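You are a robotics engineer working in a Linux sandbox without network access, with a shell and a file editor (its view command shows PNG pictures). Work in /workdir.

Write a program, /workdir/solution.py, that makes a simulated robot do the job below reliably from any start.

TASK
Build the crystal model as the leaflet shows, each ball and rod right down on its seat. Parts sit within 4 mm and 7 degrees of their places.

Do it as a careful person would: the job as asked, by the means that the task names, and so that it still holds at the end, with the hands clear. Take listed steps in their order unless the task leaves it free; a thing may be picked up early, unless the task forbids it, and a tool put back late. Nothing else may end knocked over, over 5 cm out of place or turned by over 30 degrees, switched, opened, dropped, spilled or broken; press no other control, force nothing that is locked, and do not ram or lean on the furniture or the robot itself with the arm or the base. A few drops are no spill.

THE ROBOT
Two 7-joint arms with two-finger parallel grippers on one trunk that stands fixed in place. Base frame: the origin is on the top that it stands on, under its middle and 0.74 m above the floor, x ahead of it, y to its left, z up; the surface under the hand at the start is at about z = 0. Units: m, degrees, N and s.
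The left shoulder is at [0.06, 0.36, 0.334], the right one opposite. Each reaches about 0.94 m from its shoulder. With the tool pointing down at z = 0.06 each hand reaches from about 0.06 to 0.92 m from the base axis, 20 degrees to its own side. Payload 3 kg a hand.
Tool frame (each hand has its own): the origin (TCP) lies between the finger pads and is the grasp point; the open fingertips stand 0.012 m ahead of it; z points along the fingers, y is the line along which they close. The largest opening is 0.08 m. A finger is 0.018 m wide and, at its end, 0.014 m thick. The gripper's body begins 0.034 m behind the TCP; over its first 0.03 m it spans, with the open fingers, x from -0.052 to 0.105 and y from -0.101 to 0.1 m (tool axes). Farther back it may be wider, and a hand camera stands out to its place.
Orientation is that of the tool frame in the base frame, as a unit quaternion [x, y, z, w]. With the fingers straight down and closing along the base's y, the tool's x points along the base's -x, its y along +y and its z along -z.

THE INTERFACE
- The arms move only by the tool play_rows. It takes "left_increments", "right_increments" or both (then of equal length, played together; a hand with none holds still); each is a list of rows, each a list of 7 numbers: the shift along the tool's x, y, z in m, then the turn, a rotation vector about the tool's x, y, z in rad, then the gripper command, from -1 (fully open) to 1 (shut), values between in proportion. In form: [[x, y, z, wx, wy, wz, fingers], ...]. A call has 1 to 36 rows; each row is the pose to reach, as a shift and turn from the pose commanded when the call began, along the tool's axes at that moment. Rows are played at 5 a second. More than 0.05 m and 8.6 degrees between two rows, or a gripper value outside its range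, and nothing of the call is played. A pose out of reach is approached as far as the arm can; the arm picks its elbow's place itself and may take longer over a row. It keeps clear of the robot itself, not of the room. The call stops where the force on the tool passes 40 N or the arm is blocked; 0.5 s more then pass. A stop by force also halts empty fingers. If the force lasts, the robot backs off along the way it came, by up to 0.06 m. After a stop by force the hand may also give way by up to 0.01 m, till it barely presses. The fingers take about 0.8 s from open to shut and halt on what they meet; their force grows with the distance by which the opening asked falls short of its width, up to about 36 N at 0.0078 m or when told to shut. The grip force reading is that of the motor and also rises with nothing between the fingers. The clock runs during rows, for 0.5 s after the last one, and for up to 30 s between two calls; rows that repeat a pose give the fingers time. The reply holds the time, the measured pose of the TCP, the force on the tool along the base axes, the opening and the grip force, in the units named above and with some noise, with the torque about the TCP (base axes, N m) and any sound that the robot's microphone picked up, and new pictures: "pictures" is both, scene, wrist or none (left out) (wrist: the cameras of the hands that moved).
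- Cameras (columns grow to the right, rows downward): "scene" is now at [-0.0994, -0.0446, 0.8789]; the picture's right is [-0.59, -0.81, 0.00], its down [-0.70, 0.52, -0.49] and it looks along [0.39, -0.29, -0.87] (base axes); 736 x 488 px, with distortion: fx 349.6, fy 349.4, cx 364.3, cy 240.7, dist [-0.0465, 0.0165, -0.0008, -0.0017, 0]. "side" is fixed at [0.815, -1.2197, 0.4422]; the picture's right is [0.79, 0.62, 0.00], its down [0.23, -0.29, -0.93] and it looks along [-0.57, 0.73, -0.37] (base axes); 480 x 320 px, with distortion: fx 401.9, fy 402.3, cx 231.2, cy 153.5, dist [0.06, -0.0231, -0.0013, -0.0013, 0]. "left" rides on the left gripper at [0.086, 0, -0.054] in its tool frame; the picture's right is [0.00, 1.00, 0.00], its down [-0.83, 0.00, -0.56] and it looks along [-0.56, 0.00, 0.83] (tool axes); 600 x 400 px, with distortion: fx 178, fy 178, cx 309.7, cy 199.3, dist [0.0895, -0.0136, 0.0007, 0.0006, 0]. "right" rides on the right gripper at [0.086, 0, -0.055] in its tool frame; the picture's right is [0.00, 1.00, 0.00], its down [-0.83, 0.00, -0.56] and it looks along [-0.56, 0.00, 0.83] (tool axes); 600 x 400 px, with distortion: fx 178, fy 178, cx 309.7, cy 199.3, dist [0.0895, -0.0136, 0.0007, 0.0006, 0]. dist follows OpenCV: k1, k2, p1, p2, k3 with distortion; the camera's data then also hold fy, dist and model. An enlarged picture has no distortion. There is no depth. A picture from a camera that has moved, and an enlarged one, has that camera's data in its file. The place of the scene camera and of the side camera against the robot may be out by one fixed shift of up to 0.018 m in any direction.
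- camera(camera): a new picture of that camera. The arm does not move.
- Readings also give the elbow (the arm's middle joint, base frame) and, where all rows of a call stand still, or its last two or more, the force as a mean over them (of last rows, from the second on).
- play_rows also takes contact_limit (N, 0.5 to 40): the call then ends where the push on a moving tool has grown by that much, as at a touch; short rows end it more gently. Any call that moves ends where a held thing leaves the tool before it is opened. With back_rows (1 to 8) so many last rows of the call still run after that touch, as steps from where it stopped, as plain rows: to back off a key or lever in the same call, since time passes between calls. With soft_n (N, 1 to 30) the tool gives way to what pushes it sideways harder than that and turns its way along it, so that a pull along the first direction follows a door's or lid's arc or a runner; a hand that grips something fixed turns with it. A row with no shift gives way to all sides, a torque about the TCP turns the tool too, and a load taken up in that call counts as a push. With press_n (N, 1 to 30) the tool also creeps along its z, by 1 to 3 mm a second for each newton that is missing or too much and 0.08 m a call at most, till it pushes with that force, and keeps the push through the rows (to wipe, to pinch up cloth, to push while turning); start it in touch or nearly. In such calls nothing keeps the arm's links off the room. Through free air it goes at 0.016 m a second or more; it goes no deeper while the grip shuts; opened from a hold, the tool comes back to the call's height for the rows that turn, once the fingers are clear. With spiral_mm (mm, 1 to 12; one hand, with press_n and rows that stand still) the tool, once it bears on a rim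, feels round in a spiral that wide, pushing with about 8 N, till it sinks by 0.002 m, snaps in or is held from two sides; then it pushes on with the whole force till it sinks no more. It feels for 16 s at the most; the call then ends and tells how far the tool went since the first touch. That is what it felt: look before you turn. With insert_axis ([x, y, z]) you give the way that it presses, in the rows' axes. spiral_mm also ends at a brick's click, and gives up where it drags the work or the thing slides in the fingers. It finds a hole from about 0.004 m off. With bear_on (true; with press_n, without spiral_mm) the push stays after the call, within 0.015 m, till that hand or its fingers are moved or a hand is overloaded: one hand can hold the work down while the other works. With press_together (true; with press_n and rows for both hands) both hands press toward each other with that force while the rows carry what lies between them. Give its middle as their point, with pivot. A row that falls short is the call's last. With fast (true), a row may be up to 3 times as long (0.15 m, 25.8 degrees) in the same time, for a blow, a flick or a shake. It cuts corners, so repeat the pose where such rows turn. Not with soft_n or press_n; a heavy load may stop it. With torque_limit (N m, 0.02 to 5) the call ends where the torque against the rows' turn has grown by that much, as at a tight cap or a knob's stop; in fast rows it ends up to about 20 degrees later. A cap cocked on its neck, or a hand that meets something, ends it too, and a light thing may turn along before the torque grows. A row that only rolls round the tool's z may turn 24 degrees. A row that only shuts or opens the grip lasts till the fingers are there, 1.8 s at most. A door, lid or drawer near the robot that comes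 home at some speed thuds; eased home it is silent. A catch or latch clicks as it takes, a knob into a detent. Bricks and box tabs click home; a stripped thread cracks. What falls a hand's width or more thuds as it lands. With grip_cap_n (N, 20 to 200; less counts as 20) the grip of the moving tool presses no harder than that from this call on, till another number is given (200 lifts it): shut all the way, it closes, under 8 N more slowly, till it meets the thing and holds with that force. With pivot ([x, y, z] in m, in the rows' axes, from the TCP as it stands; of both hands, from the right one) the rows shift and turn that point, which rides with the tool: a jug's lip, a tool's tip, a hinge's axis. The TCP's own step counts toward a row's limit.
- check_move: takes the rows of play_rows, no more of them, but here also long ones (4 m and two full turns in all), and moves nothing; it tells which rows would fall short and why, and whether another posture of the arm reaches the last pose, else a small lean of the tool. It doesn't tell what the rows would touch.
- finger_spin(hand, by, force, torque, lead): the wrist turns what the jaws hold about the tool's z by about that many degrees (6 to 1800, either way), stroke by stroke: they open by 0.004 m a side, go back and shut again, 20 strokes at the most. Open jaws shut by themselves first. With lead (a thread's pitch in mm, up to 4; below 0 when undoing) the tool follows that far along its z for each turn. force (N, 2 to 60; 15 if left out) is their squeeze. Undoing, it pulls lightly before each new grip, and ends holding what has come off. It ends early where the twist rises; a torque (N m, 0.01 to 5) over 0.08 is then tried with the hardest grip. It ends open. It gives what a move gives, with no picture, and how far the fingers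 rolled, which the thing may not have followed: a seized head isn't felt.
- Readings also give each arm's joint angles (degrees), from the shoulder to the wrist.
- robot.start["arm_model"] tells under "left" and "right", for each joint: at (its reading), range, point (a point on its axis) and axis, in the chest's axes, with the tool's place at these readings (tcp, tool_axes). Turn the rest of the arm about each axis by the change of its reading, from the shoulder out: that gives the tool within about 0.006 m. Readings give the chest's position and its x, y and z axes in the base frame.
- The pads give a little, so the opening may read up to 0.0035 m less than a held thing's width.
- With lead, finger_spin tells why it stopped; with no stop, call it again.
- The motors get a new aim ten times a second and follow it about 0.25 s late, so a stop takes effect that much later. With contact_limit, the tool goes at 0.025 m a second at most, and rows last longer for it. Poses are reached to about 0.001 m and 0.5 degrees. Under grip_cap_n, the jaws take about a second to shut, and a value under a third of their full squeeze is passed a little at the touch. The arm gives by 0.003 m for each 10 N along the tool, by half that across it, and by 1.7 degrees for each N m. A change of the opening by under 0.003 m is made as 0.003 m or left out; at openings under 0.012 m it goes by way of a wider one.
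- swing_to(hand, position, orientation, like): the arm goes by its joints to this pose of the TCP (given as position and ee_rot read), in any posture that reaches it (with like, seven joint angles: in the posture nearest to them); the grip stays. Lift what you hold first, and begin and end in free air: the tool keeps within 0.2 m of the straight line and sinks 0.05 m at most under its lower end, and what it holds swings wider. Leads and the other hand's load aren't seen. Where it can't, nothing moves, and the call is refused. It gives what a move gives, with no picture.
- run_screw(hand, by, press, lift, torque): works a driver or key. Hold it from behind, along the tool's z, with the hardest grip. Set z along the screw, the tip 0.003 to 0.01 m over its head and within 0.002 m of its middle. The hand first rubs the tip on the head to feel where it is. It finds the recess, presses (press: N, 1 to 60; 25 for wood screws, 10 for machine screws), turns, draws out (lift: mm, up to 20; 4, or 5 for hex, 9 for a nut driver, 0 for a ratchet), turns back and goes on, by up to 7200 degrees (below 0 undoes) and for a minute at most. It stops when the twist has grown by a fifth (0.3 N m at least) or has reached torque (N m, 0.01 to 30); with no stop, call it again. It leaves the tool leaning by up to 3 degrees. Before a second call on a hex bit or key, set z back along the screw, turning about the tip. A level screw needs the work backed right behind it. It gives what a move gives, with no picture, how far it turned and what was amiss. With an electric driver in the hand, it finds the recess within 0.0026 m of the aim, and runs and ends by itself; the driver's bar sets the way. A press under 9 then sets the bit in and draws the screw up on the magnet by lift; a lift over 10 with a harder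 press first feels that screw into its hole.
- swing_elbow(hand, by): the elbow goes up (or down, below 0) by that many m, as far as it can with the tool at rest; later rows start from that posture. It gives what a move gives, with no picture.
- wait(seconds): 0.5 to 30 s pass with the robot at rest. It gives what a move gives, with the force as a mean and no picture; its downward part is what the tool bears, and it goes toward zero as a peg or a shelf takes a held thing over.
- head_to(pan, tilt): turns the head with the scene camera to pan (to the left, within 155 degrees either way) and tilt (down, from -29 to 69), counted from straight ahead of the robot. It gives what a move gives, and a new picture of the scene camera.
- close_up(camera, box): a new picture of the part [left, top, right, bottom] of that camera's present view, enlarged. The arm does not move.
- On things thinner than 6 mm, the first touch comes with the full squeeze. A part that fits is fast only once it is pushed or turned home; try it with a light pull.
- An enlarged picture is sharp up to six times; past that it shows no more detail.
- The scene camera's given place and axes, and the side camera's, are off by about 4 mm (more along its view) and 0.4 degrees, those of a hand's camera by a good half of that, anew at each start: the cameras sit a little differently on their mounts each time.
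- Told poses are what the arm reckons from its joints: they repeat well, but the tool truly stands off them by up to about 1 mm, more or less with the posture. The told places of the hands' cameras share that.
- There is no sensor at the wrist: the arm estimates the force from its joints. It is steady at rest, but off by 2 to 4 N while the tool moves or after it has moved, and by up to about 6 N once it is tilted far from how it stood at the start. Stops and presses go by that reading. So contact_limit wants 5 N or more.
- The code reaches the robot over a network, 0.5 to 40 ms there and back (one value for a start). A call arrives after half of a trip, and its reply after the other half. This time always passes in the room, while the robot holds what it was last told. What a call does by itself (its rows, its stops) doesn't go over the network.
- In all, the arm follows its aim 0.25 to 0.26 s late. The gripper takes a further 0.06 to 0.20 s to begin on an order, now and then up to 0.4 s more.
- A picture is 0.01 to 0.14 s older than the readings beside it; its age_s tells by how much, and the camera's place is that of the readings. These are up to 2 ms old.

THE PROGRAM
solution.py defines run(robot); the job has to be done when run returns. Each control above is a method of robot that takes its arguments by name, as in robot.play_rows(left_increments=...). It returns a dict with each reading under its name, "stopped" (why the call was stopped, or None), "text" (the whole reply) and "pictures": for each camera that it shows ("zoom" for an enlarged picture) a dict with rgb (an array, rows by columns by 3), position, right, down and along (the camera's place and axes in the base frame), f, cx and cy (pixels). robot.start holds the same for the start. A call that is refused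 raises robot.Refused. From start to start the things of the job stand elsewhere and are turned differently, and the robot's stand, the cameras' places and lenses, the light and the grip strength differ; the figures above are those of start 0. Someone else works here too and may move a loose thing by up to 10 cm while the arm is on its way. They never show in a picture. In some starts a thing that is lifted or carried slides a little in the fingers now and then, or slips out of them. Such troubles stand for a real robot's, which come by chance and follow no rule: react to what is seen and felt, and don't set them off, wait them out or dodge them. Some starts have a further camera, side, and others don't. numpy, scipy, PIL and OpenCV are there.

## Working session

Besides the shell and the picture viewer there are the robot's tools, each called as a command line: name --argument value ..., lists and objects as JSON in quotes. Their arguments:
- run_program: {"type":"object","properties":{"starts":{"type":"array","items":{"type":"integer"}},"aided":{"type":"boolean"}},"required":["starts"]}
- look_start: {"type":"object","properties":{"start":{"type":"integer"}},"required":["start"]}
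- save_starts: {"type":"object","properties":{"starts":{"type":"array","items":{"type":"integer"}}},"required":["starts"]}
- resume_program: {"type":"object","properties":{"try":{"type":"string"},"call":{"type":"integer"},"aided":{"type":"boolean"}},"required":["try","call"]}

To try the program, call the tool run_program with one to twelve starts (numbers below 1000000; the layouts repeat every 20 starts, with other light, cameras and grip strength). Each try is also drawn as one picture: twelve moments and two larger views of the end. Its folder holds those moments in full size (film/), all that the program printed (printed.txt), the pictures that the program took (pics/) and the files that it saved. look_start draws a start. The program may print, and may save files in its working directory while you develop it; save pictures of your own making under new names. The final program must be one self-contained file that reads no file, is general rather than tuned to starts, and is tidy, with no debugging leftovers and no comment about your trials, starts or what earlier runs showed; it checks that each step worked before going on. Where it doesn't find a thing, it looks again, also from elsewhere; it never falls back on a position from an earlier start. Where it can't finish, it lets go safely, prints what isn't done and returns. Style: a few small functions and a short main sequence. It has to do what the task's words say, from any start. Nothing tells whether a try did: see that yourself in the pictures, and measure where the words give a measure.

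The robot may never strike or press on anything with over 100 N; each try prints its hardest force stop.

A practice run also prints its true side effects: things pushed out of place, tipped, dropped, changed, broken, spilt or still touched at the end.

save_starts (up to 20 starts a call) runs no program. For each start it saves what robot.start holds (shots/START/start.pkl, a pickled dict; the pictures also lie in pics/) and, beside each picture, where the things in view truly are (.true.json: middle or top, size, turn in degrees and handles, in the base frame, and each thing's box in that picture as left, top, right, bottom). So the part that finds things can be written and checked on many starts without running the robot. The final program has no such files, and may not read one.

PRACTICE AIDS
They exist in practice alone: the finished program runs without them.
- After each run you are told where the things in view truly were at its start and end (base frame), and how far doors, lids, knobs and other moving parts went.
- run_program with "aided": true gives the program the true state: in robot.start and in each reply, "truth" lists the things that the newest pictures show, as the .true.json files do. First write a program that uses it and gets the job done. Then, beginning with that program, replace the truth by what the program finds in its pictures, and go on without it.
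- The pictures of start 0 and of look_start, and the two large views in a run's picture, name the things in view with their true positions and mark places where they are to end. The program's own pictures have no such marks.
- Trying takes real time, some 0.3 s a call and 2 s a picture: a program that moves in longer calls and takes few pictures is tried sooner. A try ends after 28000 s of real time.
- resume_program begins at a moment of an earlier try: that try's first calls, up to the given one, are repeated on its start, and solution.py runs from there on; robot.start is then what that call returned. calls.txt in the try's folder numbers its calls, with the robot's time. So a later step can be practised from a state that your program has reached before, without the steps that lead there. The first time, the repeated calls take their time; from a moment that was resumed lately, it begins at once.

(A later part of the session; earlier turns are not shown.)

View /workdir/tmp/all_scene_0.png

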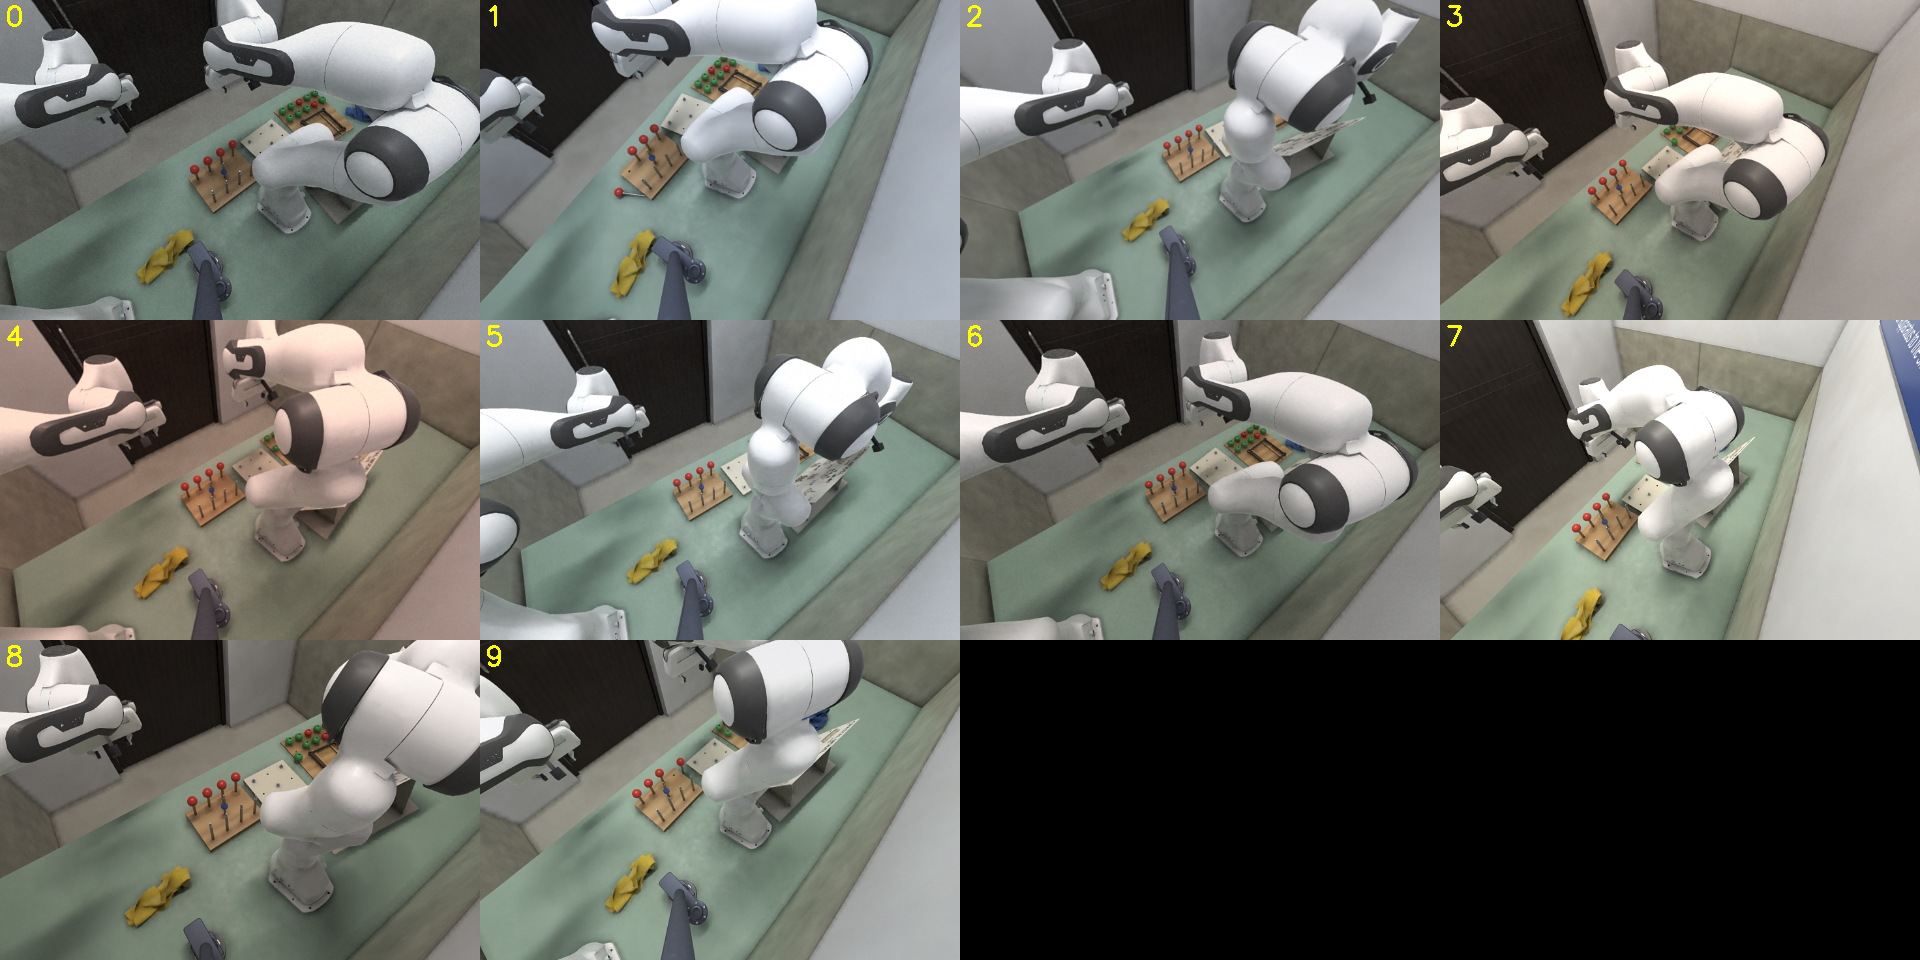

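View /workdir/tmp/all_side_0.png

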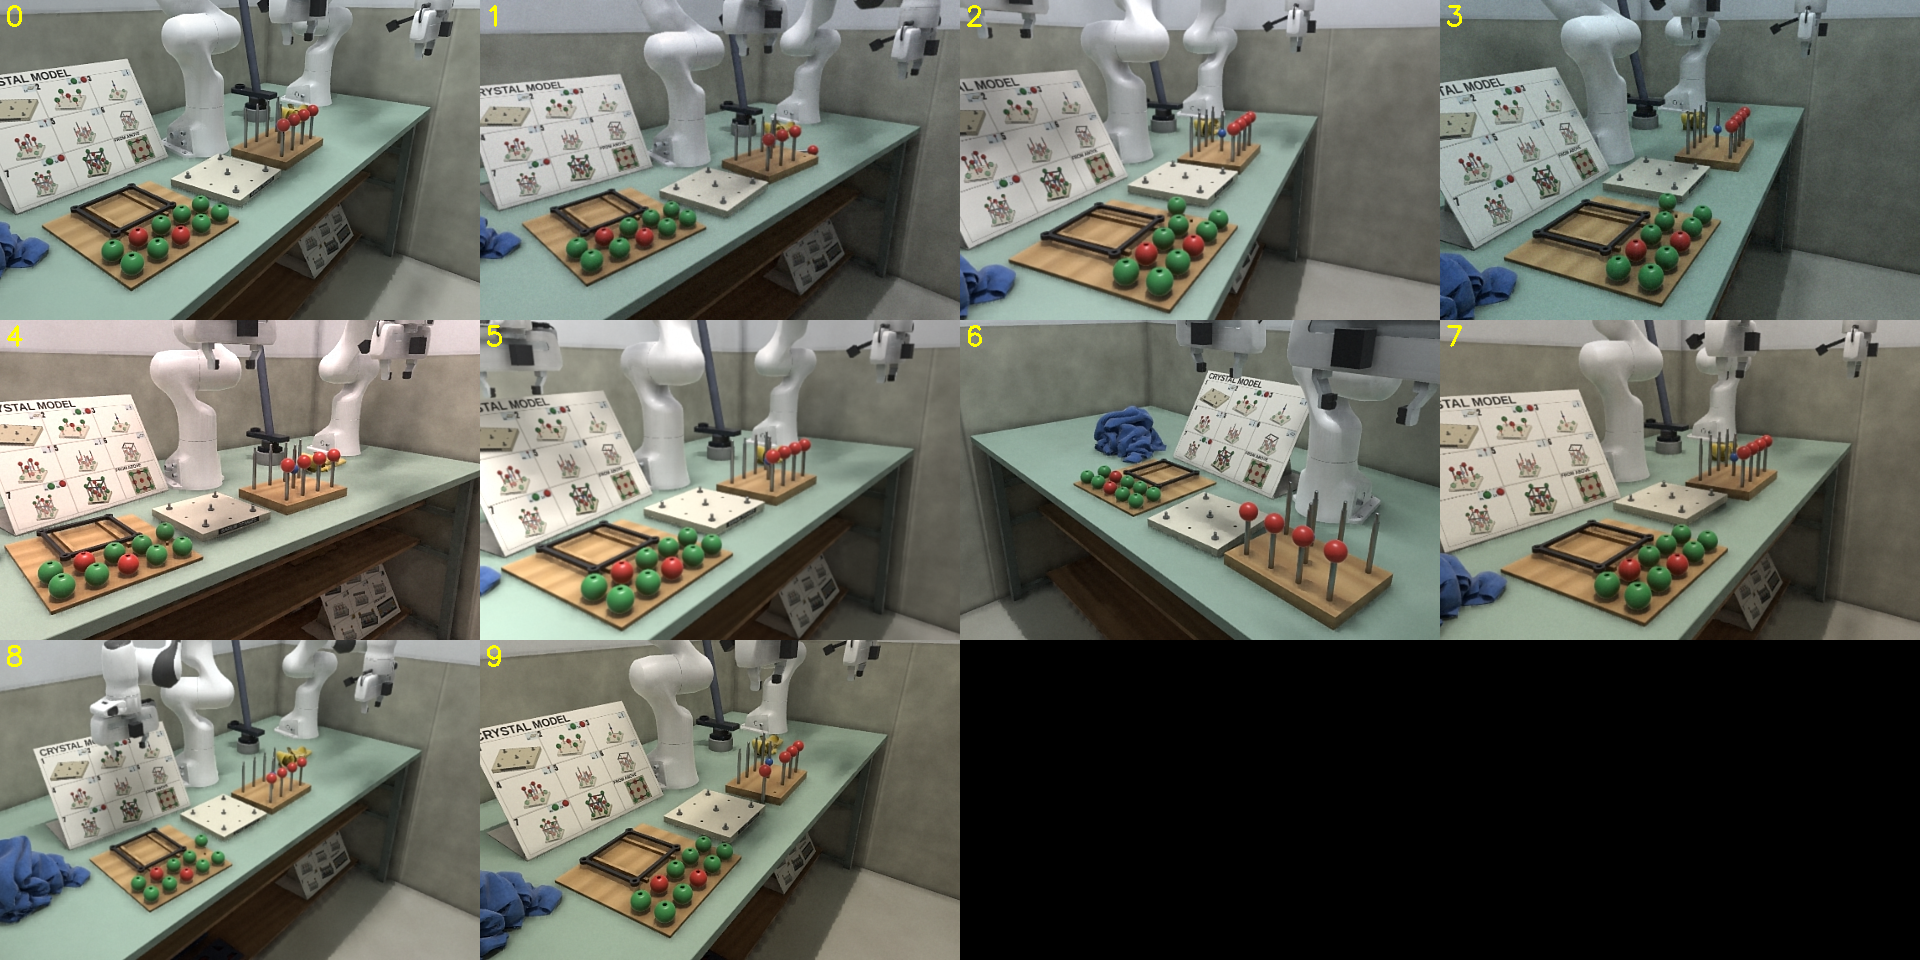

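View /workdir/tmp/all_scene_1.png

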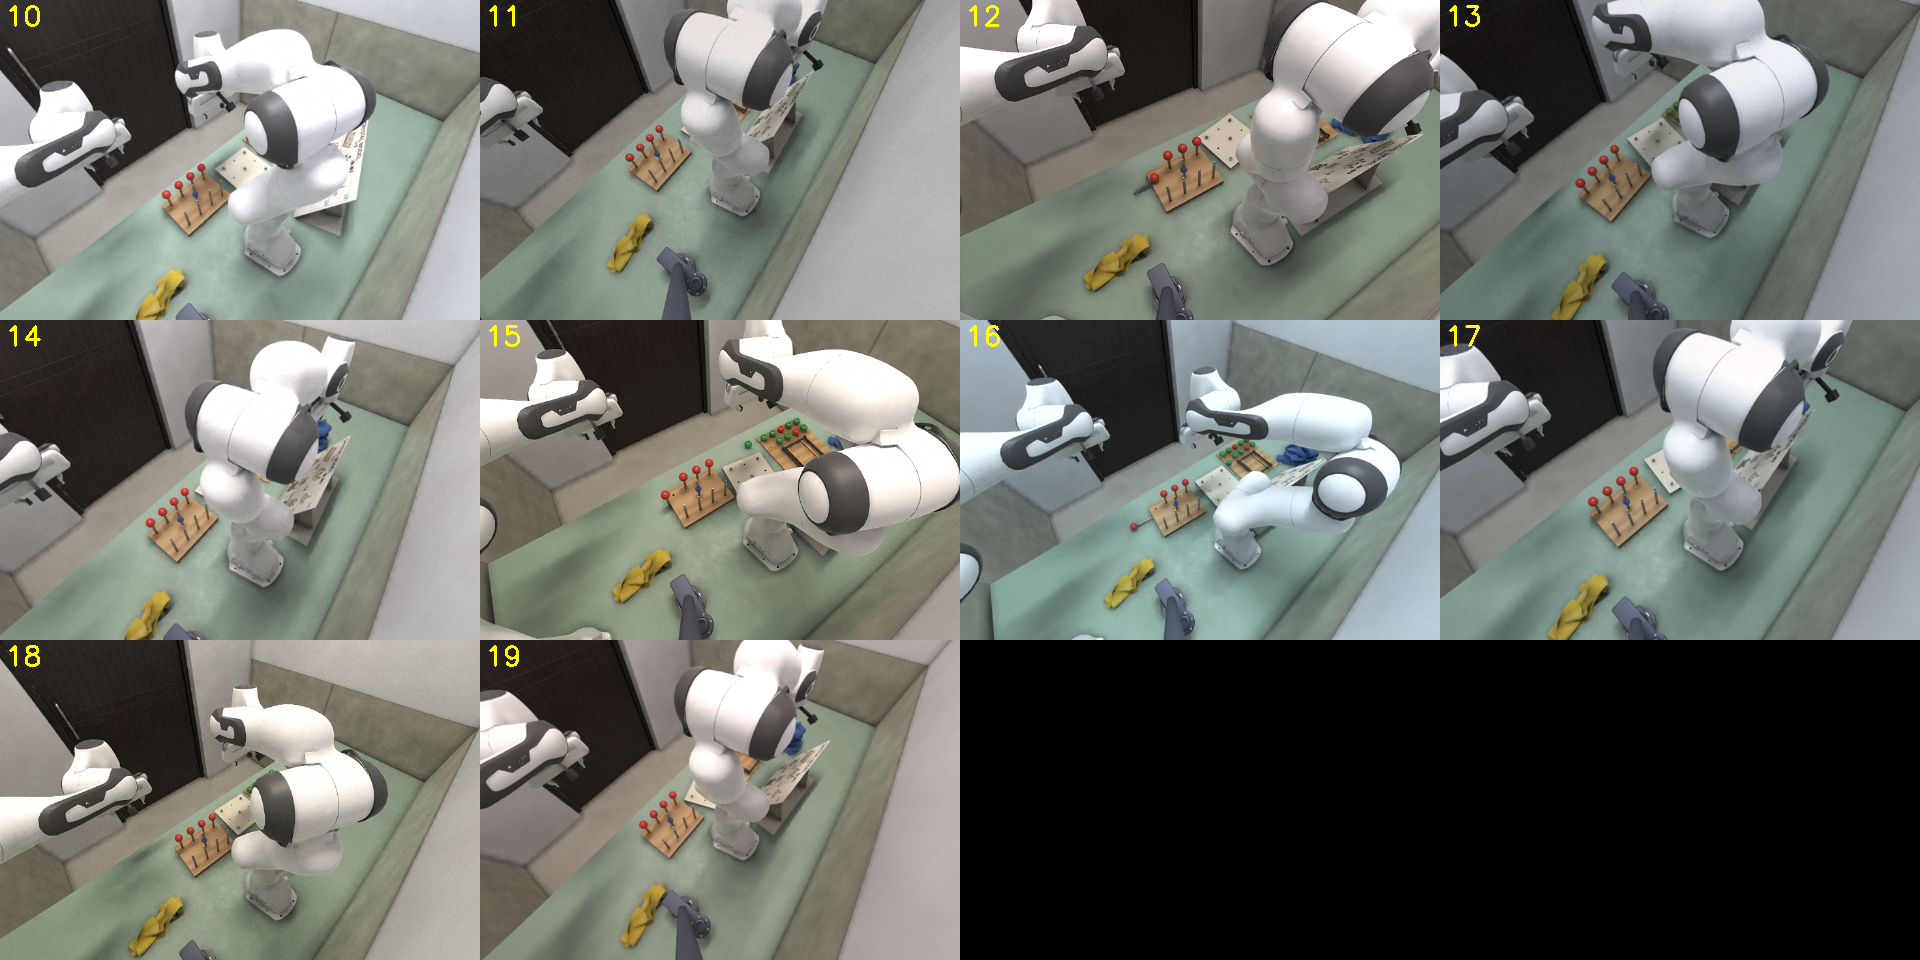

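View /workdir/tmp/all_side_1.png

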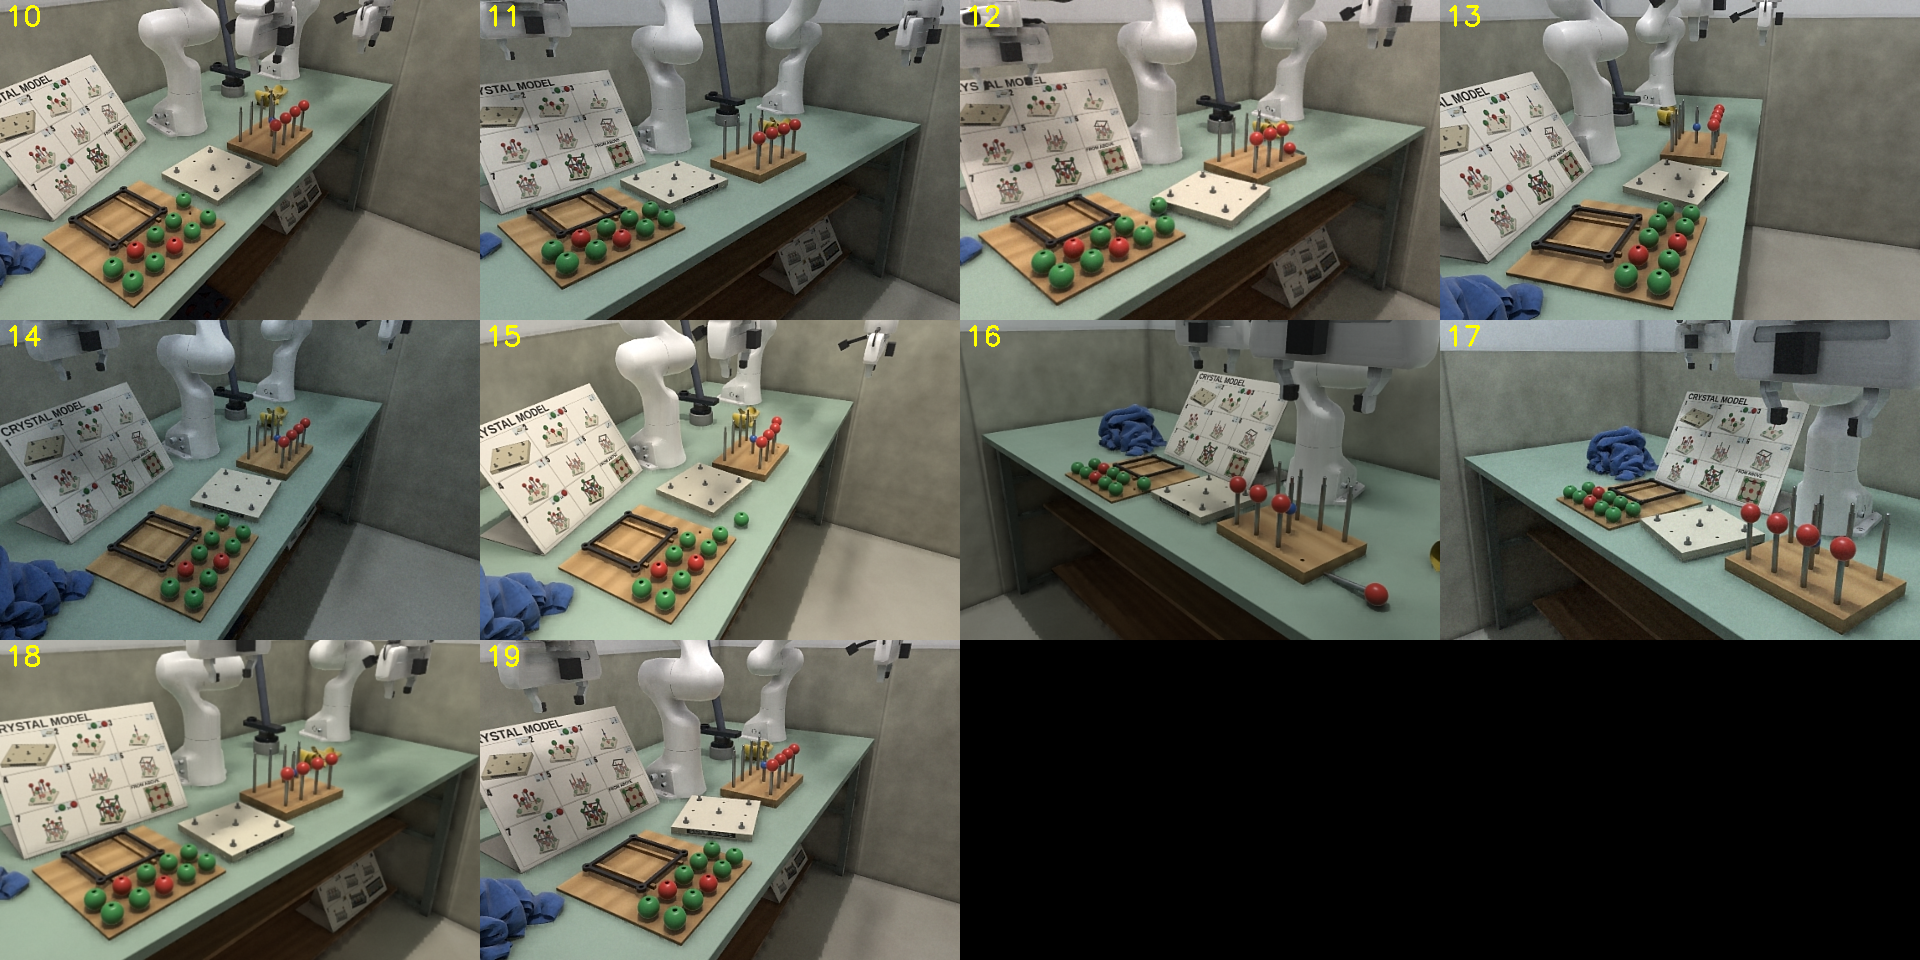

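```bash
cd /workdir; python3 -c "
import json,glob,pickle
for i in range(20):
    seen={}
    for f in glob.glob(f'shots/{i}/pics/*.true.json'):
        for t in json.load(open(f))['things']:
            seen[(t['name'],tuple(t['centre']))]=t
    d=pickle.load(open(f'shots/{i}/start.pkl','rb'))
    print('---',i,d['right_position'],d['right_ee_rot'],d['right_joint angles'],d['left_position'])
    for k in sorted(seen):
        t=seen[k]
        if t['name']=='green ball' and abs(t['centre'][2]-0.025)<0.002: continue
        if t['name']=='red ball' and abs(t['centre'][2]-0.025)<0.002: continue
        print('   ',t['name'],t['centre'],t['size'],t['yaw'],t['tilt'],t['foot_top_z'], {a:b for a,b in t.items() if a not in ('name','centre','size','yaw','tilt','foot_top_z','box')} or '')
    print('    balls', [(k[0][0],k[1][0],k[1][1]) for k in sorted(seen) if k[0] in('green ball','red ball')])
"
```

```text
--- 0 [0.3676, -0.382, 0.3485] [0.003, 1.0, 0.004, 0.001] [-2.3, -45.7, -1.8, 156.4, -0.9, 69.3, -2.9] [0.5455, -0.0096, 0.2879]
    corner rod [0.183, -0.267, 0.075] [0.01, 0.01, 0.135] 92.0 0 [0.007, 0.142] 
    corner rod [0.185, -0.327, 0.075] [0.01, 0.01, 0.135] 92.0 0 [0.007, 0.142] 
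    crystal model base [0.255, -0.5, 0.018] [0.2, 0.2, 0.036] 95.0 0 [0.0, 0.036] 
    square frame [0.188, -0.765, 0.021] [0.159, 0.159, 0.008] 87.0 0 [0.017, 0.025] 
    stemmed red ball [0.303, -0.262, 0.073] [0.036, 0.036, 0.119] 92.0 0 [0.013, 0.132] 
    stemmed red ball [0.305, -0.322, 0.073] [0.036, 0.036, 0.119] 92.0 0 [0.013, 0.132] 
    balls [('g', 0.301, -0.878), ('g', 0.306, -0.77), ('g', 0.308, -0.717), ('g', 0.311, -0.663), ('g', 0.356, -0.881), ('g', 0.359, -0.827), ('g', 0.363, -0.719), ('g', 0.366, -0.665), ('r', 0.304, -0.824), ('r', 0.361, -0.773)]
--- 1 [0.3552, -0.4144, 0.3552] [0.0, 1.0, 0.0, 0.0] [-7.8, -47.6, -2.4, 156.4, -1.8, 71.2, -8.8] [0.584, -0.0604, 0.2856]
    corner rod [0.22, -0.316, 0.075] [0.01, 0.01, 0.135] 86.0 0 [0.007, 0.142] 
    corner rod [0.224, -0.256, 0.075] [0.01, 0.01, 0.135] 86.0 0 [0.007, 0.142] 
    crystal model base [0.298, -0.495, 0.018] [0.2, 0.2, 0.036] -82.0 0 [0.0, 0.036] 
    square frame [0.198, -0.765, 0.021] [0.159, 0.159, 0.008] 87.0 0 [0.017, 0.025] 
    stemmed red ball [0.339, -0.325, 0.073] [0.036, 0.036, 0.119] 86.0 0 [0.013, 0.132] 
    stemmed red ball [0.344, -0.265, 0.073] [0.036, 0.036, 0.119] 86.0 0 [0.013, 0.132] 
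    balls [('g', 0.309, -0.88), ('g', 0.315, -0.772), ('g', 0.319, -0.718), ('g', 0.322, -0.664), ('g', 0.364, -0.883), ('g', 0.367, -0.829), ('g', 0.374, -0.721), ('g', 0.377, -0.667), ('r', 0.312, -0.826), ('r', 0.37, -0.775)]
--- 2 [0.0688, -0.78, 0.3533] [0.0, 1.0, 0.0, 0.0] [-87.6, -23.2, -1.1, 139.6, -0.5, 63.6, -88.4] [0.4838, -0.0357, 0.3125]
    corner rod [0.265, -0.37, 0.075] [0.01, 0.01, 0.135] 90.0 0 [0.007, 0.142] 
    corner rod [0.265, -0.31, 0.075] [0.01, 0.01, 0.135] 90.0 0 [0.007, 0.142] 
    crystal model base [0.313, -0.528, 0.018] [0.2, 0.2, 0.036] 87.0 0 [0.0, 0.036] 
    square frame [0.283, -0.821, 0.021] [0.159, 0.159, 0.008] 86.0 0 [0.017, 0.025] 
    stemmed red ball [0.385, -0.37, 0.073] [0.036, 0.036, 0.119] 90.0 0 [0.013, 0.132] 
    stemmed red ball [0.385, -0.31, 0.073] [0.036, 0.036, 0.119] 90.0 0 [0.013, 0.132] 
    balls [('g', 0.366, -0.698), ('g', 0.394, -0.936), ('g', 0.401, -0.828), ('g', 0.404, -0.774), ('g', 0.449, -0.939), ('g', 0.452, -0.885), ('g', 0.459, -0.778), ('g', 0.462, -0.724), ('r', 0.397, -0.882), ('r', 0.455, -0.831)]
--- 3 [0.3385, -0.4199, 0.3517] [0.0, 1.0, 0.0, 0.001] [-9.3, -51.2, -2.5, 158.8, -2.0, 72.3, -10.2] [0.5516, -0.0305, 0.2867]
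    corner rod [0.286, -0.259, 0.075] [0.01, 0.01, 0.135] 92.0 0 [0.007, 0.142] 
    corner rod [0.287, -0.319, 0.075] [0.01, 0.01, 0.135] 92.0 0 [0.007, 0.142] 
    crystal model base [0.272, -0.485, 0.018] [0.2, 0.2, 0.036] 89.0 0 [0.0, 0.036] 
    square frame [0.265, -0.764, 0.021] [0.159, 0.159, 0.008] 88.0 0 [0.017, 0.025] 
    stemmed red ball [0.406, -0.255, 0.073] [0.036, 0.036, 0.119] 92.0 0 [0.013, 0.132] 
    stemmed red ball [0.407, -0.315, 0.073] [0.036, 0.036, 0.119] 92.0 0 [0.013, 0.132] 
    balls [('g', 0.357, -0.633), ('g', 0.378, -0.876), ('g', 0.383, -0.768), ('g', 0.385, -0.714), ('g', 0.433, -0.878), ('g', 0.435, -0.824), ('g', 0.44, -0.716), ('g', 0.442, -0.662), ('r', 0.381, -0.822), ('r', 0.438, -0.77)]
--- 4 [0.4212, -0.5243, 0.3555] [0.0, 1.0, 0.0, 0.001] [-25.2, -27.7, 0.7, 143.0, 0.4, 64.6, -24.8] [0.5114, -0.0853, 0.328]
    corner rod [0.265, -0.32, 0.075] [0.01, 0.01, 0.135] 90.0 0 [0.007, 0.142] 
    corner rod [0.265, -0.26, 0.075] [0.01, 0.01, 0.135] 90.0 0 [0.007, 0.142] 
    crystal model base [0.314, -0.503, 0.018] [0.2, 0.2, 0.036] 92.0 0 [0.0, 0.036] 
    square frame [0.274, -0.776, 0.021] [0.159, 0.159, 0.008] 90.0 0 [0.017, 0.025] 
    stemmed red ball [0.385, -0.32, 0.073] [0.036, 0.036, 0.119] 90.0 0 [0.013, 0.132] 
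    stemmed red ball [0.385, -0.26, 0.073] [0.036, 0.036, 0.119] 90.0 0 [0.013, 0.132] 
    balls [('g', 0.366, -0.657), ('g', 0.392, -0.776), ('g', 0.392, -0.722), ('g', 0.393, -0.884), ('g', 0.447, -0.721), ('g', 0.447, -0.667), ('g', 0.448, -0.883), ('g', 0.448, -0.829), ('r', 0.393, -0.83), ('r', 0.447, -0.775)]
--- 5 [0.0688, -0.7798, 0.2868] [0.0, 1.0, 0.0, 0.0] [-89.0, -18.9, 0.2, 146.0, 0.1, 52.9, -88.9] [0.5581, -0.0446, 0.2972]
    corner rod [0.265, -0.32, 0.075] [0.01, 0.01, 0.135] 90.0 0 [0.007, 0.142] 
    corner rod [0.265, -0.26, 0.075] [0.01, 0.01, 0.135] 90.0 0 [0.007, 0.142] 
    crystal model base [0.306, -0.491, 0.018] [0.2, 0.2, 0.036] 90.0 0 [0.0, 0.036] 
    square frame [0.282, -0.775, 0.021] [0.159, 0.159, 0.008] 91.0 0 [0.017, 0.025] 
    stemmed red ball [0.385, -0.32, 0.073] [0.036, 0.036, 0.119] 90.0 0 [0.013, 0.132] 
    stemmed red ball [0.385, -0.26, 0.073] [0.036, 0.036, 0.119] 90.0 0 [0.013, 0.132] 
    balls [('g', 0.397, -0.664), ('g', 0.398, -0.718), ('g', 0.4, -0.772), ('g', 0.402, -0.88), ('g', 0.452, -0.663), ('g', 0.453, -0.717), ('g', 0.456, -0.825), ('g', 0.457, -0.879), ('r', 0.401, -0.826), ('r', 0.455, -0.771)]
--- 6 [0.3538, -0.443, 0.3563] [0.0, 1.0, 0.0, -0.001] [-10.6, -46.6, -4.5, 155.6, -3.5, 71.0, -12.6] [0.479, -0.0771, 0.3654]
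    corner rod [0.265, -0.32, 0.075] [0.01, 0.01, 0.135] 90.0 0 [0.007, 0.142] 
    corner rod [0.265, -0.26, 0.075] [0.01, 0.01, 0.135] 90.0 0 [0.007, 0.142] 
    crystal model base [0.326, -0.485, 0.018] [0.2, 0.2, 0.036] -82.0 0 [0.0, 0.036] 
    square frame [0.244, -0.777, 0.021] [0.159, 0.159, 0.008] 94.0 0 [0.017, 0.025] 
    stemmed red ball [0.385, -0.32, 0.073] [0.036, 0.036, 0.119] 90.0 0 [0.013, 0.132] 
    stemmed red ball [0.385, -0.26, 0.073] [0.036, 0.036, 0.119] 90.0 0 [0.013, 0.132] 
    balls [('g', 0.355, -0.662), ('g', 0.359, -0.716), ('g', 0.362, -0.77), ('g', 0.369, -0.878), ('g', 0.41, -0.659), ('g', 0.413, -0.713), ('g', 0.42, -0.82), ('g', 0.424, -0.874), ('r', 0.365, -0.824), ('r', 0.417, -0.766)]
--- 7 [0.4437, -0.4889, 0.313] [-0.001, 1.0, 0.0, 0.0] [-19.3, -23.7, 0.8, 146.1, 0.4, 57.6, -18.9] [0.6238, -0.0304, 0.2997]
    corner rod [0.315, -0.37, 0.075] [0.01, 0.01, 0.135] 90.0 0 [0.007, 0.142] 
    corner rod [0.315, -0.31, 0.075] [0.01, 0.01, 0.135] 90.0 0 [0.007, 0.142] 
    crystal model base [0.317, -0.527, 0.018] [0.2, 0.2, 0.036] 177.0 0 [0.0, 0.036] 
    square frame [0.326, -0.822, 0.021] [0.159, 0.159, 0.008] 89.0 0 [0.017, 0.025] 
    stemmed red ball [0.435, -0.37, 0.073] [0.036, 0.036, 0.119] 90.0 0 [0.013, 0.132] 
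    stemmed red ball [0.435, -0.31, 0.073] [0.036, 0.036, 0.119] 90.0 0 [0.013, 0.132] 
    balls [('g', 0.441, -0.933), ('g', 0.444, -0.825), ('g', 0.445, -0.771), ('g', 0.446, -0.717), ('g', 0.496, -0.934), ('g', 0.497, -0.88), ('g', 0.5, -0.772), ('g', 0.501, -0.718), ('r', 0.442, -0.879), ('r', 0.499, -0.826)]
--- 8 [0.1927, -0.7584, 0.2736] [0.0, 1.0, 0.0, 0.0] [-43.8, -19.9, -27.5, 146.8, -11.5, 51.5, -62.7] [0.5657, -0.0469, 0.3178]
    corner rod [0.286, -0.37, 0.075] [0.01, 0.01, 0.135] 91.0 0 [0.007, 0.142] 
    corner rod [0.286, -0.31, 0.075] [0.01, 0.01, 0.135] 91.0 0 [0.007, 0.142] 
    crystal model base [0.336, -0.524, 0.018] [0.2, 0.2, 0.036] 88.0 0 [0.0, 0.036] 
    square frame [0.315, -0.815, 0.021] [0.159, 0.159, 0.008] 86.0 0 [0.017, 0.025] 
    stemmed red ball [0.406, -0.369, 0.073] [0.036, 0.036, 0.119] 91.0 0 [0.013, 0.132] 
    stemmed red ball [0.406, -0.309, 0.073] [0.036, 0.036, 0.119] 91.0 0 [0.013, 0.132] 
    balls [('g', 0.402, -0.691), ('g', 0.425, -0.932), ('g', 0.433, -0.824), ('g', 0.437, -0.77), ('g', 0.48, -0.936), ('g', 0.484, -0.882), ('g', 0.492, -0.774), ('g', 0.496, -0.721), ('r', 0.429, -0.878), ('r', 0.488, -0.828)]
--- 9 [0.445, -0.5305, 0.375] [0.0, 1.0, 0.0, 0.0] [-23.5, -23.9, -0.3, 136.9, -0.1, 67.0, -23.8] [0.4854, -0.0005, 0.3267]
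    corner rod [0.264, -0.257, 0.075] [0.01, 0.01, 0.135] 93.0 0 [0.007, 0.142] 
    corner rod [0.268, -0.317, 0.075] [0.01, 0.01, 0.135] 93.0 0 [0.007, 0.142] 
    crystal model base [0.303, -0.496, 0.018] [0.2, 0.2, 0.036] 92.0 0 [0.0, 0.036] 
    square frame [0.261, -0.771, 0.021] [0.159, 0.159, 0.008] 93.0 0 [0.017, 0.025] 
    stemmed red ball [0.37, -0.35, 0.06] [0.036, 0.036, 0.119] 158.0 0 [0.0, 0.119] 
    stemmed red ball [0.384, -0.25, 0.073] [0.036, 0.036, 0.119] 93.0 0 [0.013, 0.132] 
    balls [('g', 0.373, -0.657), ('g', 0.376, -0.711), ('g', 0.379, -0.765), ('g', 0.385, -0.873), ('g', 0.428, -0.654), ('g', 0.431, -0.708), ('g', 0.437, -0.816), ('g', 0.44, -0.87), ('r', 0.382, -0.819), ('r', 0.434, -0.762)]
--- 10 [0.4502, -0.4987, 0.329] [-0.001, 1.0, 0.0, 0.001] [-19.9, -23.0, 0.3, 143.2, 0.1, 59.8, -19.7] [0.5503, -0.1029, 0.3023]
    corner rod [0.297, -0.375, 0.075] [0.01, 0.01, 0.135] 90.0 0 [0.007, 0.142] 
    corner rod [0.297, -0.315, 0.075] [0.01, 0.01, 0.135] 90.0 0 [0.007, 0.142] 
    crystal model base [0.325, -0.548, 0.018] [0.2, 0.2, 0.036] -92.0 0 [0.0, 0.036] 
    square frame [0.272, -0.825, 0.021] [0.159, 0.159, 0.008] 90.0 0 [0.017, 0.025] 
    stemmed red ball [0.417, -0.375, 0.073] [0.036, 0.036, 0.119] 90.0 0 [0.013, 0.132] 
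    stemmed red ball [0.417, -0.315, 0.073] [0.036, 0.036, 0.119] 90.0 0 [0.013, 0.132] 
    balls [('g', 0.357, -0.702), ('g', 0.39, -0.933), ('g', 0.39, -0.825), ('g', 0.39, -0.771), ('g', 0.445, -0.933), ('g', 0.445, -0.879), ('g', 0.445, -0.771), ('g', 0.445, -0.717), ('r', 0.39, -0.879), ('r', 0.445, -0.825)]
--- 11 [0.0688, -0.7801, 0.3361] [0.0, 1.0, -0.001, 0.0] [-85.0, -22.4, -3.6, 141.4, -1.6, 60.9, -87.5] [0.6671, 0.0001, 0.3027]
    corner rod [0.314, -0.31, 0.075] [0.01, 0.01, 0.135] 91.0 0 [0.007, 0.142] 
    corner rod [0.315, -0.37, 0.075] [0.01, 0.01, 0.135] 91.0 0 [0.007, 0.142] 
    crystal model base [0.313, -0.564, 0.018] [0.2, 0.2, 0.036] 89.0 0 [0.0, 0.036] 
    square frame [0.29, -0.825, 0.021] [0.159, 0.159, 0.008] 89.0 0 [0.017, 0.025] 
    stemmed red ball [0.434, -0.308, 0.073] [0.036, 0.036, 0.119] 91.0 0 [0.013, 0.132] 
    stemmed red ball [0.435, -0.368, 0.073] [0.036, 0.036, 0.119] 91.0 0 [0.013, 0.132] 
    balls [('g', 0.406, -0.935), ('g', 0.408, -0.827), ('g', 0.409, -0.773), ('g', 0.41, -0.719), ('g', 0.461, -0.936), ('g', 0.462, -0.882), ('g', 0.464, -0.774), ('g', 0.465, -0.72), ('r', 0.407, -0.881), ('r', 0.463, -0.828)]
--- 12 [0.0687, -0.7794, 0.27] [0.0, 1.0, 0.0, 0.0] [-85.7, -17.4, -3.1, 147.3, -1.2, 50.1, -87.8] [0.5555, -0.0687, 0.3406]
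    corner rod [0.265, -0.32, 0.075] [0.01, 0.01, 0.135] 90.0 0 [0.007, 0.142] 
    corner rod [0.265, -0.26, 0.075] [0.01, 0.01, 0.135] 90.0 0 [0.007, 0.142] 
    crystal model base [0.385, -0.481, 0.018] [0.2, 0.2, 0.036] -79.0 0 [0.0, 0.036] 
    green ball [0.344, -0.611, 0.018] [0.038, 0.038, 0.033] -4.0 119 [-0.01, 0.047] 
    square frame [0.258, -0.779, 0.021] [0.159, 0.159, 0.008] 91.0 0 [0.017, 0.025] 
    stemmed red ball [0.385, -0.32, 0.073] [0.036, 0.036, 0.119] 90.0 0 [0.013, 0.132] 
    stemmed red ball [0.385, -0.26, 0.073] [0.036, 0.036, 0.119] 90.0 0 [0.013, 0.132] 
    balls [('g', 0.344, -0.611), ('g', 0.375, -0.723), ('g', 0.376, -0.777), ('g', 0.377, -0.885), ('g', 0.429, -0.669), ('g', 0.43, -0.723), ('g', 0.431, -0.831), ('g', 0.432, -0.885), ('r', 0.376, -0.831), ('r', 0.431, -0.777)]
--- 13 [0.3928, -0.5154, 0.371] [0.0, 1.0, 0.0, -0.001] [-23.1, -33.9, -1.7, 145.4, -1.0, 68.6, -24.1] [0.5151, -0.0673, 0.3277]
    corner rod [0.283, -0.264, 0.075] [0.01, 0.01, 0.135] 93.0 0 [0.007, 0.142] 
    corner rod [0.286, -0.324, 0.075] [0.01, 0.01, 0.135] 93.0 0 [0.007, 0.142] 
    crystal model base [0.347, -0.499, 0.018] [0.2, 0.2, 0.036] 76.0 0 [0.0, 0.036] 
    square frame [0.24, -0.772, 0.021] [0.159, 0.159, 0.008] 88.0 0 [0.017, 0.025] 
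    stemmed red ball [0.403, -0.258, 0.073] [0.036, 0.036, 0.119] 93.0 0 [0.013, 0.132] 
    stemmed red ball [0.406, -0.318, 0.073] [0.036, 0.036, 0.119] 93.0 0 [0.013, 0.132] 
    balls [('g', 0.355, -0.884), ('g', 0.358, -0.776), ('g', 0.359, -0.722), ('g', 0.361, -0.668), ('g', 0.41, -0.885), ('g', 0.411, -0.831), ('g', 0.414, -0.723), ('g', 0.416, -0.669), ('r', 0.356, -0.83), ('r', 0.413, -0.777)]
--- 14 [0.069, -0.7802, 0.3732] [0.0, 1.0, 0.0, 0.0] [-80.8, -24.2, -7.1, 137.3, -3.2, 66.8, -86.1] [0.5662, -0.0245, 0.3476]
    corner rod [0.265, -0.37, 0.075] [0.01, 0.01, 0.135] 90.0 0 [0.007, 0.142] 
    corner rod [0.265, -0.31, 0.075] [0.01, 0.01, 0.135] 90.0 0 [0.007, 0.142] 
    crystal model base [0.327, -0.549, 0.018] [0.2, 0.2, 0.036] 7.0 0 [0.0, 0.036] 
    square frame [0.27, -0.83, 0.021] [0.159, 0.159, 0.008] 94.0 0 [0.017, 0.025] 
    stemmed red ball [0.385, -0.37, 0.073] [0.036, 0.036, 0.119] 90.0 0 [0.013, 0.132] 
    stemmed red ball [0.385, -0.31, 0.073] [0.036, 0.036, 0.119] 90.0 0 [0.013, 0.132] 
    balls [('g', 0.369, -0.698), ('g', 0.385, -0.768), ('g', 0.388, -0.822), ('g', 0.395, -0.93), ('g', 0.436, -0.71), ('g', 0.44, -0.764), ('g', 0.447, -0.872), ('g', 0.45, -0.926), ('r', 0.392, -0.876), ('r', 0.443, -0.818)]
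--- 15 [0.3637, -0.4817, 0.3636] [0.003, 1.0, 0.001, 0.001] [-19.4, -42.0, -2.1, 151.9, -1.4, 70.0, -20.2] [0.6138, -0.0086, 0.2842]
    corner rod [0.265, -0.32, 0.075] [0.01, 0.01, 0.135] 90.0 0 [0.007, 0.142] 
    corner rod [0.265, -0.26, 0.075] [0.01, 0.01, 0.135] 90.0 0 [0.007, 0.142] 
    crystal model base [0.278, -0.476, 0.018] [0.2, 0.2, 0.036] -98.0 0 [0.0, 0.036] 
    green ball [0.436, -0.576, 0.017] [0.038, 0.038, 0.033] 15.0 0 [0.0, 0.033] 
    square frame [0.244, -0.766, 0.021] [0.159, 0.159, 0.008] 88.0 0 [0.017, 0.025] 
    stemmed red ball [0.385, -0.32, 0.073] [0.036, 0.036, 0.119] 90.0 0 [0.013, 0.132] 
    stemmed red ball [0.385, -0.26, 0.073] [0.036, 0.036, 0.119] 90.0 0 [0.013, 0.132] 
    balls [('g', 0.359, -0.877), ('g', 0.362, -0.769), ('g', 0.363, -0.715), ('g', 0.414, -0.878), ('g', 0.415, -0.825), ('g', 0.418, -0.717), ('g', 0.42, -0.663), ('g', 0.436, -0.576), ('r', 0.36, -0.823), ('r', 0.417, -0.771)]
--- 16 [0.3626, -0.4263, 0.347] [0.0, 1.0, 0.0, 0.0] [11.9, -48.4, -21.1, 155.7, -16.5, 71.4, 2.9] [0.5705, -0.0243, 0.3596]
    corner rod [0.256, -0.323, 0.075] [0.01, 0.01, 0.135] 85.0 0 [0.007, 0.142] 
    corner rod [0.261, -0.263, 0.075] [0.01, 0.01, 0.135] 85.0 0 [0.007, 0.142] 
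    crystal model base [0.302, -0.511, 0.018] [0.2, 0.2, 0.036] 88.0 0 [0.0, 0.036] 
    square frame [0.289, -0.782, 0.021] [0.159, 0.159, 0.008] 89.0 0 [0.017, 0.025] 
    stemmed red ball [0.375, -0.333, 0.073] [0.036, 0.036, 0.119] 85.0 0 [0.013, 0.132] 
    stemmed red ball [0.38, -0.273, 0.073] [0.036, 0.036, 0.119] 85.0 0 [0.013, 0.132] 
    balls [('g', 0.388, -0.66), ('g', 0.406, -0.892), ('g', 0.407, -0.784), ('g', 0.408, -0.73), ('g', 0.461, -0.892), ('g', 0.462, -0.838), ('g', 0.463, -0.73), ('g', 0.464, -0.677), ('r', 0.407, -0.838), ('r', 0.462, -0.784)]
--- 17 [0.0692, -0.7801, 0.3491] [-0.001, 1.0, 0.0, 0.0] [-86.3, -23.0, -2.3, 140.0, -1.0, 63.0, -87.9] [0.5515, -0.0934, 0.3278]
    corner rod [0.253, -0.316, 0.075] [0.01, 0.01, 0.135] 88.0 0 [0.007, 0.142] 
    corner rod [0.255, -0.256, 0.075] [0.01, 0.01, 0.135] 88.0 0 [0.007, 0.142] 
    crystal model base [0.328, -0.499, 0.018] [0.2, 0.2, 0.036] -102.0 0 [0.0, 0.036] 
    square frame [0.272, -0.775, 0.021] [0.159, 0.159, 0.008] 90.0 0 [0.017, 0.025] 
    stemmed red ball [0.373, -0.32, 0.073] [0.036, 0.036, 0.119] 88.0 0 [0.013, 0.132] 
    stemmed red ball [0.375, -0.26, 0.073] [0.036, 0.036, 0.119] 88.0 0 [0.013, 0.132] 
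    balls [('g', 0.39, -0.883), ('g', 0.39, -0.775), ('g', 0.39, -0.721), ('g', 0.39, -0.667), ('g', 0.445, -0.883), ('g', 0.445, -0.829), ('g', 0.445, -0.721), ('g', 0.445, -0.667), ('r', 0.39, -0.829), ('r', 0.445, -0.775)]
--- 18 [0.3991, -0.555, 0.3742] [0.001, 1.0, 0.0, 0.0] [-29.4, -29.5, -0.4, 141.6, -0.2, 67.9, -29.7] [0.5376, -0.0961, 0.3024]
    corner rod [0.294, -0.369, 0.075] [0.01, 0.01, 0.135] 87.0 0 [0.007, 0.142] 
    corner rod [0.297, -0.309, 0.075] [0.01, 0.01, 0.135] 87.0 0 [0.007, 0.142] 
    crystal model base [0.398, -0.54, 0.018] [0.2, 0.2, 0.036] 88.0 0 [0.0, 0.036] 
    square frame [0.316, -0.819, 0.021] [0.159, 0.159, 0.008] 93.0 0 [0.017, 0.025] 
    stemmed red ball [0.414, -0.374, 0.073] [0.036, 0.036, 0.119] 87.0 0 [0.013, 0.132] 
    stemmed red ball [0.417, -0.315, 0.073] [0.036, 0.036, 0.119] 87.0 0 [0.013, 0.132] 
    balls [('g', 0.428, -0.705), ('g', 0.431, -0.758), ('g', 0.434, -0.812), ('g', 0.44, -0.92), ('g', 0.483, -0.701), ('g', 0.486, -0.755), ('g', 0.492, -0.863), ('g', 0.495, -0.917), ('r', 0.437, -0.866), ('r', 0.489, -0.809)]
--- 19 [0.0693, -0.7801, 0.3343] [-0.001, 1.0, -0.001, -0.001] [-85.4, -22.3, -3.1, 141.7, -1.4, 60.5, -87.7] [0.5524, -0.0906, 0.3415]
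    corner rod [0.215, -0.32, 0.075] [0.01, 0.01, 0.135] 90.0 0 [0.007, 0.142] 
    corner rod [0.215, -0.26, 0.075] [0.01, 0.01, 0.135] 90.0 0 [0.007, 0.142] 
    crystal model base [0.26, -0.492, 0.018] [0.2, 0.2, 0.036] 18.0 0 [0.0, 0.036] 
    square frame [0.222, -0.775, 0.021] [0.159, 0.159, 0.008] 90.0 0 [0.017, 0.025] 
    stemmed red ball [0.335, -0.32, 0.073] [0.036, 0.036, 0.119] 90.0 0 [0.013, 0.132] 
    stemmed red ball [0.335, -0.26, 0.073] [0.036, 0.036, 0.119] 90.0 0 [0.013, 0.132] 
    balls [('g', 0.34, -0.883), ('g', 0.34, -0.775), ('g', 0.34, -0.721), ('g', 0.34, -0.667), ('g', 0.395, -0.883), ('g', 0.395, -0.829), ('g', 0.395, -0.721), ('g', 0.395, -0.667), ('r', 0.34, -0.829), ('r', 0.395, -0.775)]
```

look_start --start 1

```text
clock: 0.0
left_position: [0.584, -0.0604, 0.2856]
left_ee_rot: [0.0, 1.0, 0.001, -0.001]
left_force: [0.0, 0.0, 0.0]
left_moment: [0.0, 0.0, 0.0]
left_finger_gap: 0.08
left_finger_force: 0.0
left_joint angles: [34.8, 24.0, 4.6, 92.4, -2.1, 63.8, 40.0]
left_elbow: [0.223, 0.2381, 0.5889]
right_position: [0.3552, -0.4144, 0.3552]
right_ee_rot: [0.0, 1.0, 0.0, 0.0]
right_force: [0.0, 0.0, 0.0]
right_moment: [0.0, 0.0, 0.0]
right_finger_gap: 0.08
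right_finger_force: 0.1
right_joint angles: [-7.8, -47.6, -2.4, 156.4, -1.8, 71.2, -8.8]
right_elbow: [-0.1169, -0.3392, 0.608]
chest position: [-0.0, -0.0, 0.334]
chest axes: [[1.0, 0.0, 0.0], [0.0, 1.0, 0.0], [0.0, 0.0, 1.0]]
head pan, tilt: [-57.1, 65.6]
pictures: runs/002_start1/pics/000_scene.png, runs/002_start1/pics/000_right.png, runs/002_start1/pics/000_left.png, runs/002_start1/pics/000_side.png
```

View /workdir/runs/002_start1/pics/000_scene.png

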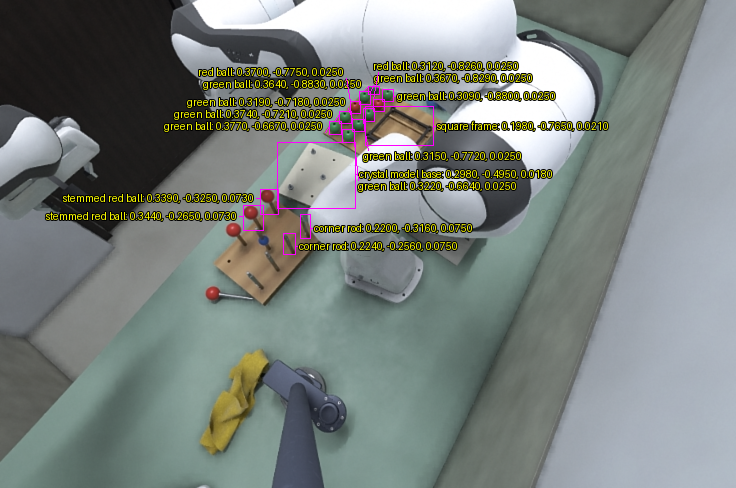

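```bash
cd /workdir; python3 -c "
import cv2, numpy as np
ims=[]
for i in (1,9,12,15):
    im=cv2.imread(f'shots/{i}/pics/000_side.png')
    ims.append(cv2.resize(im,None,fx=2,fy=2,interpolation=cv2.INTER_CUBIC))
cv2.imwrite('tmp/a.png',np.vstack([np.hstack(ims[:2]),np.hstack(ims[2:])]))
"
```

```text
(no output)
```

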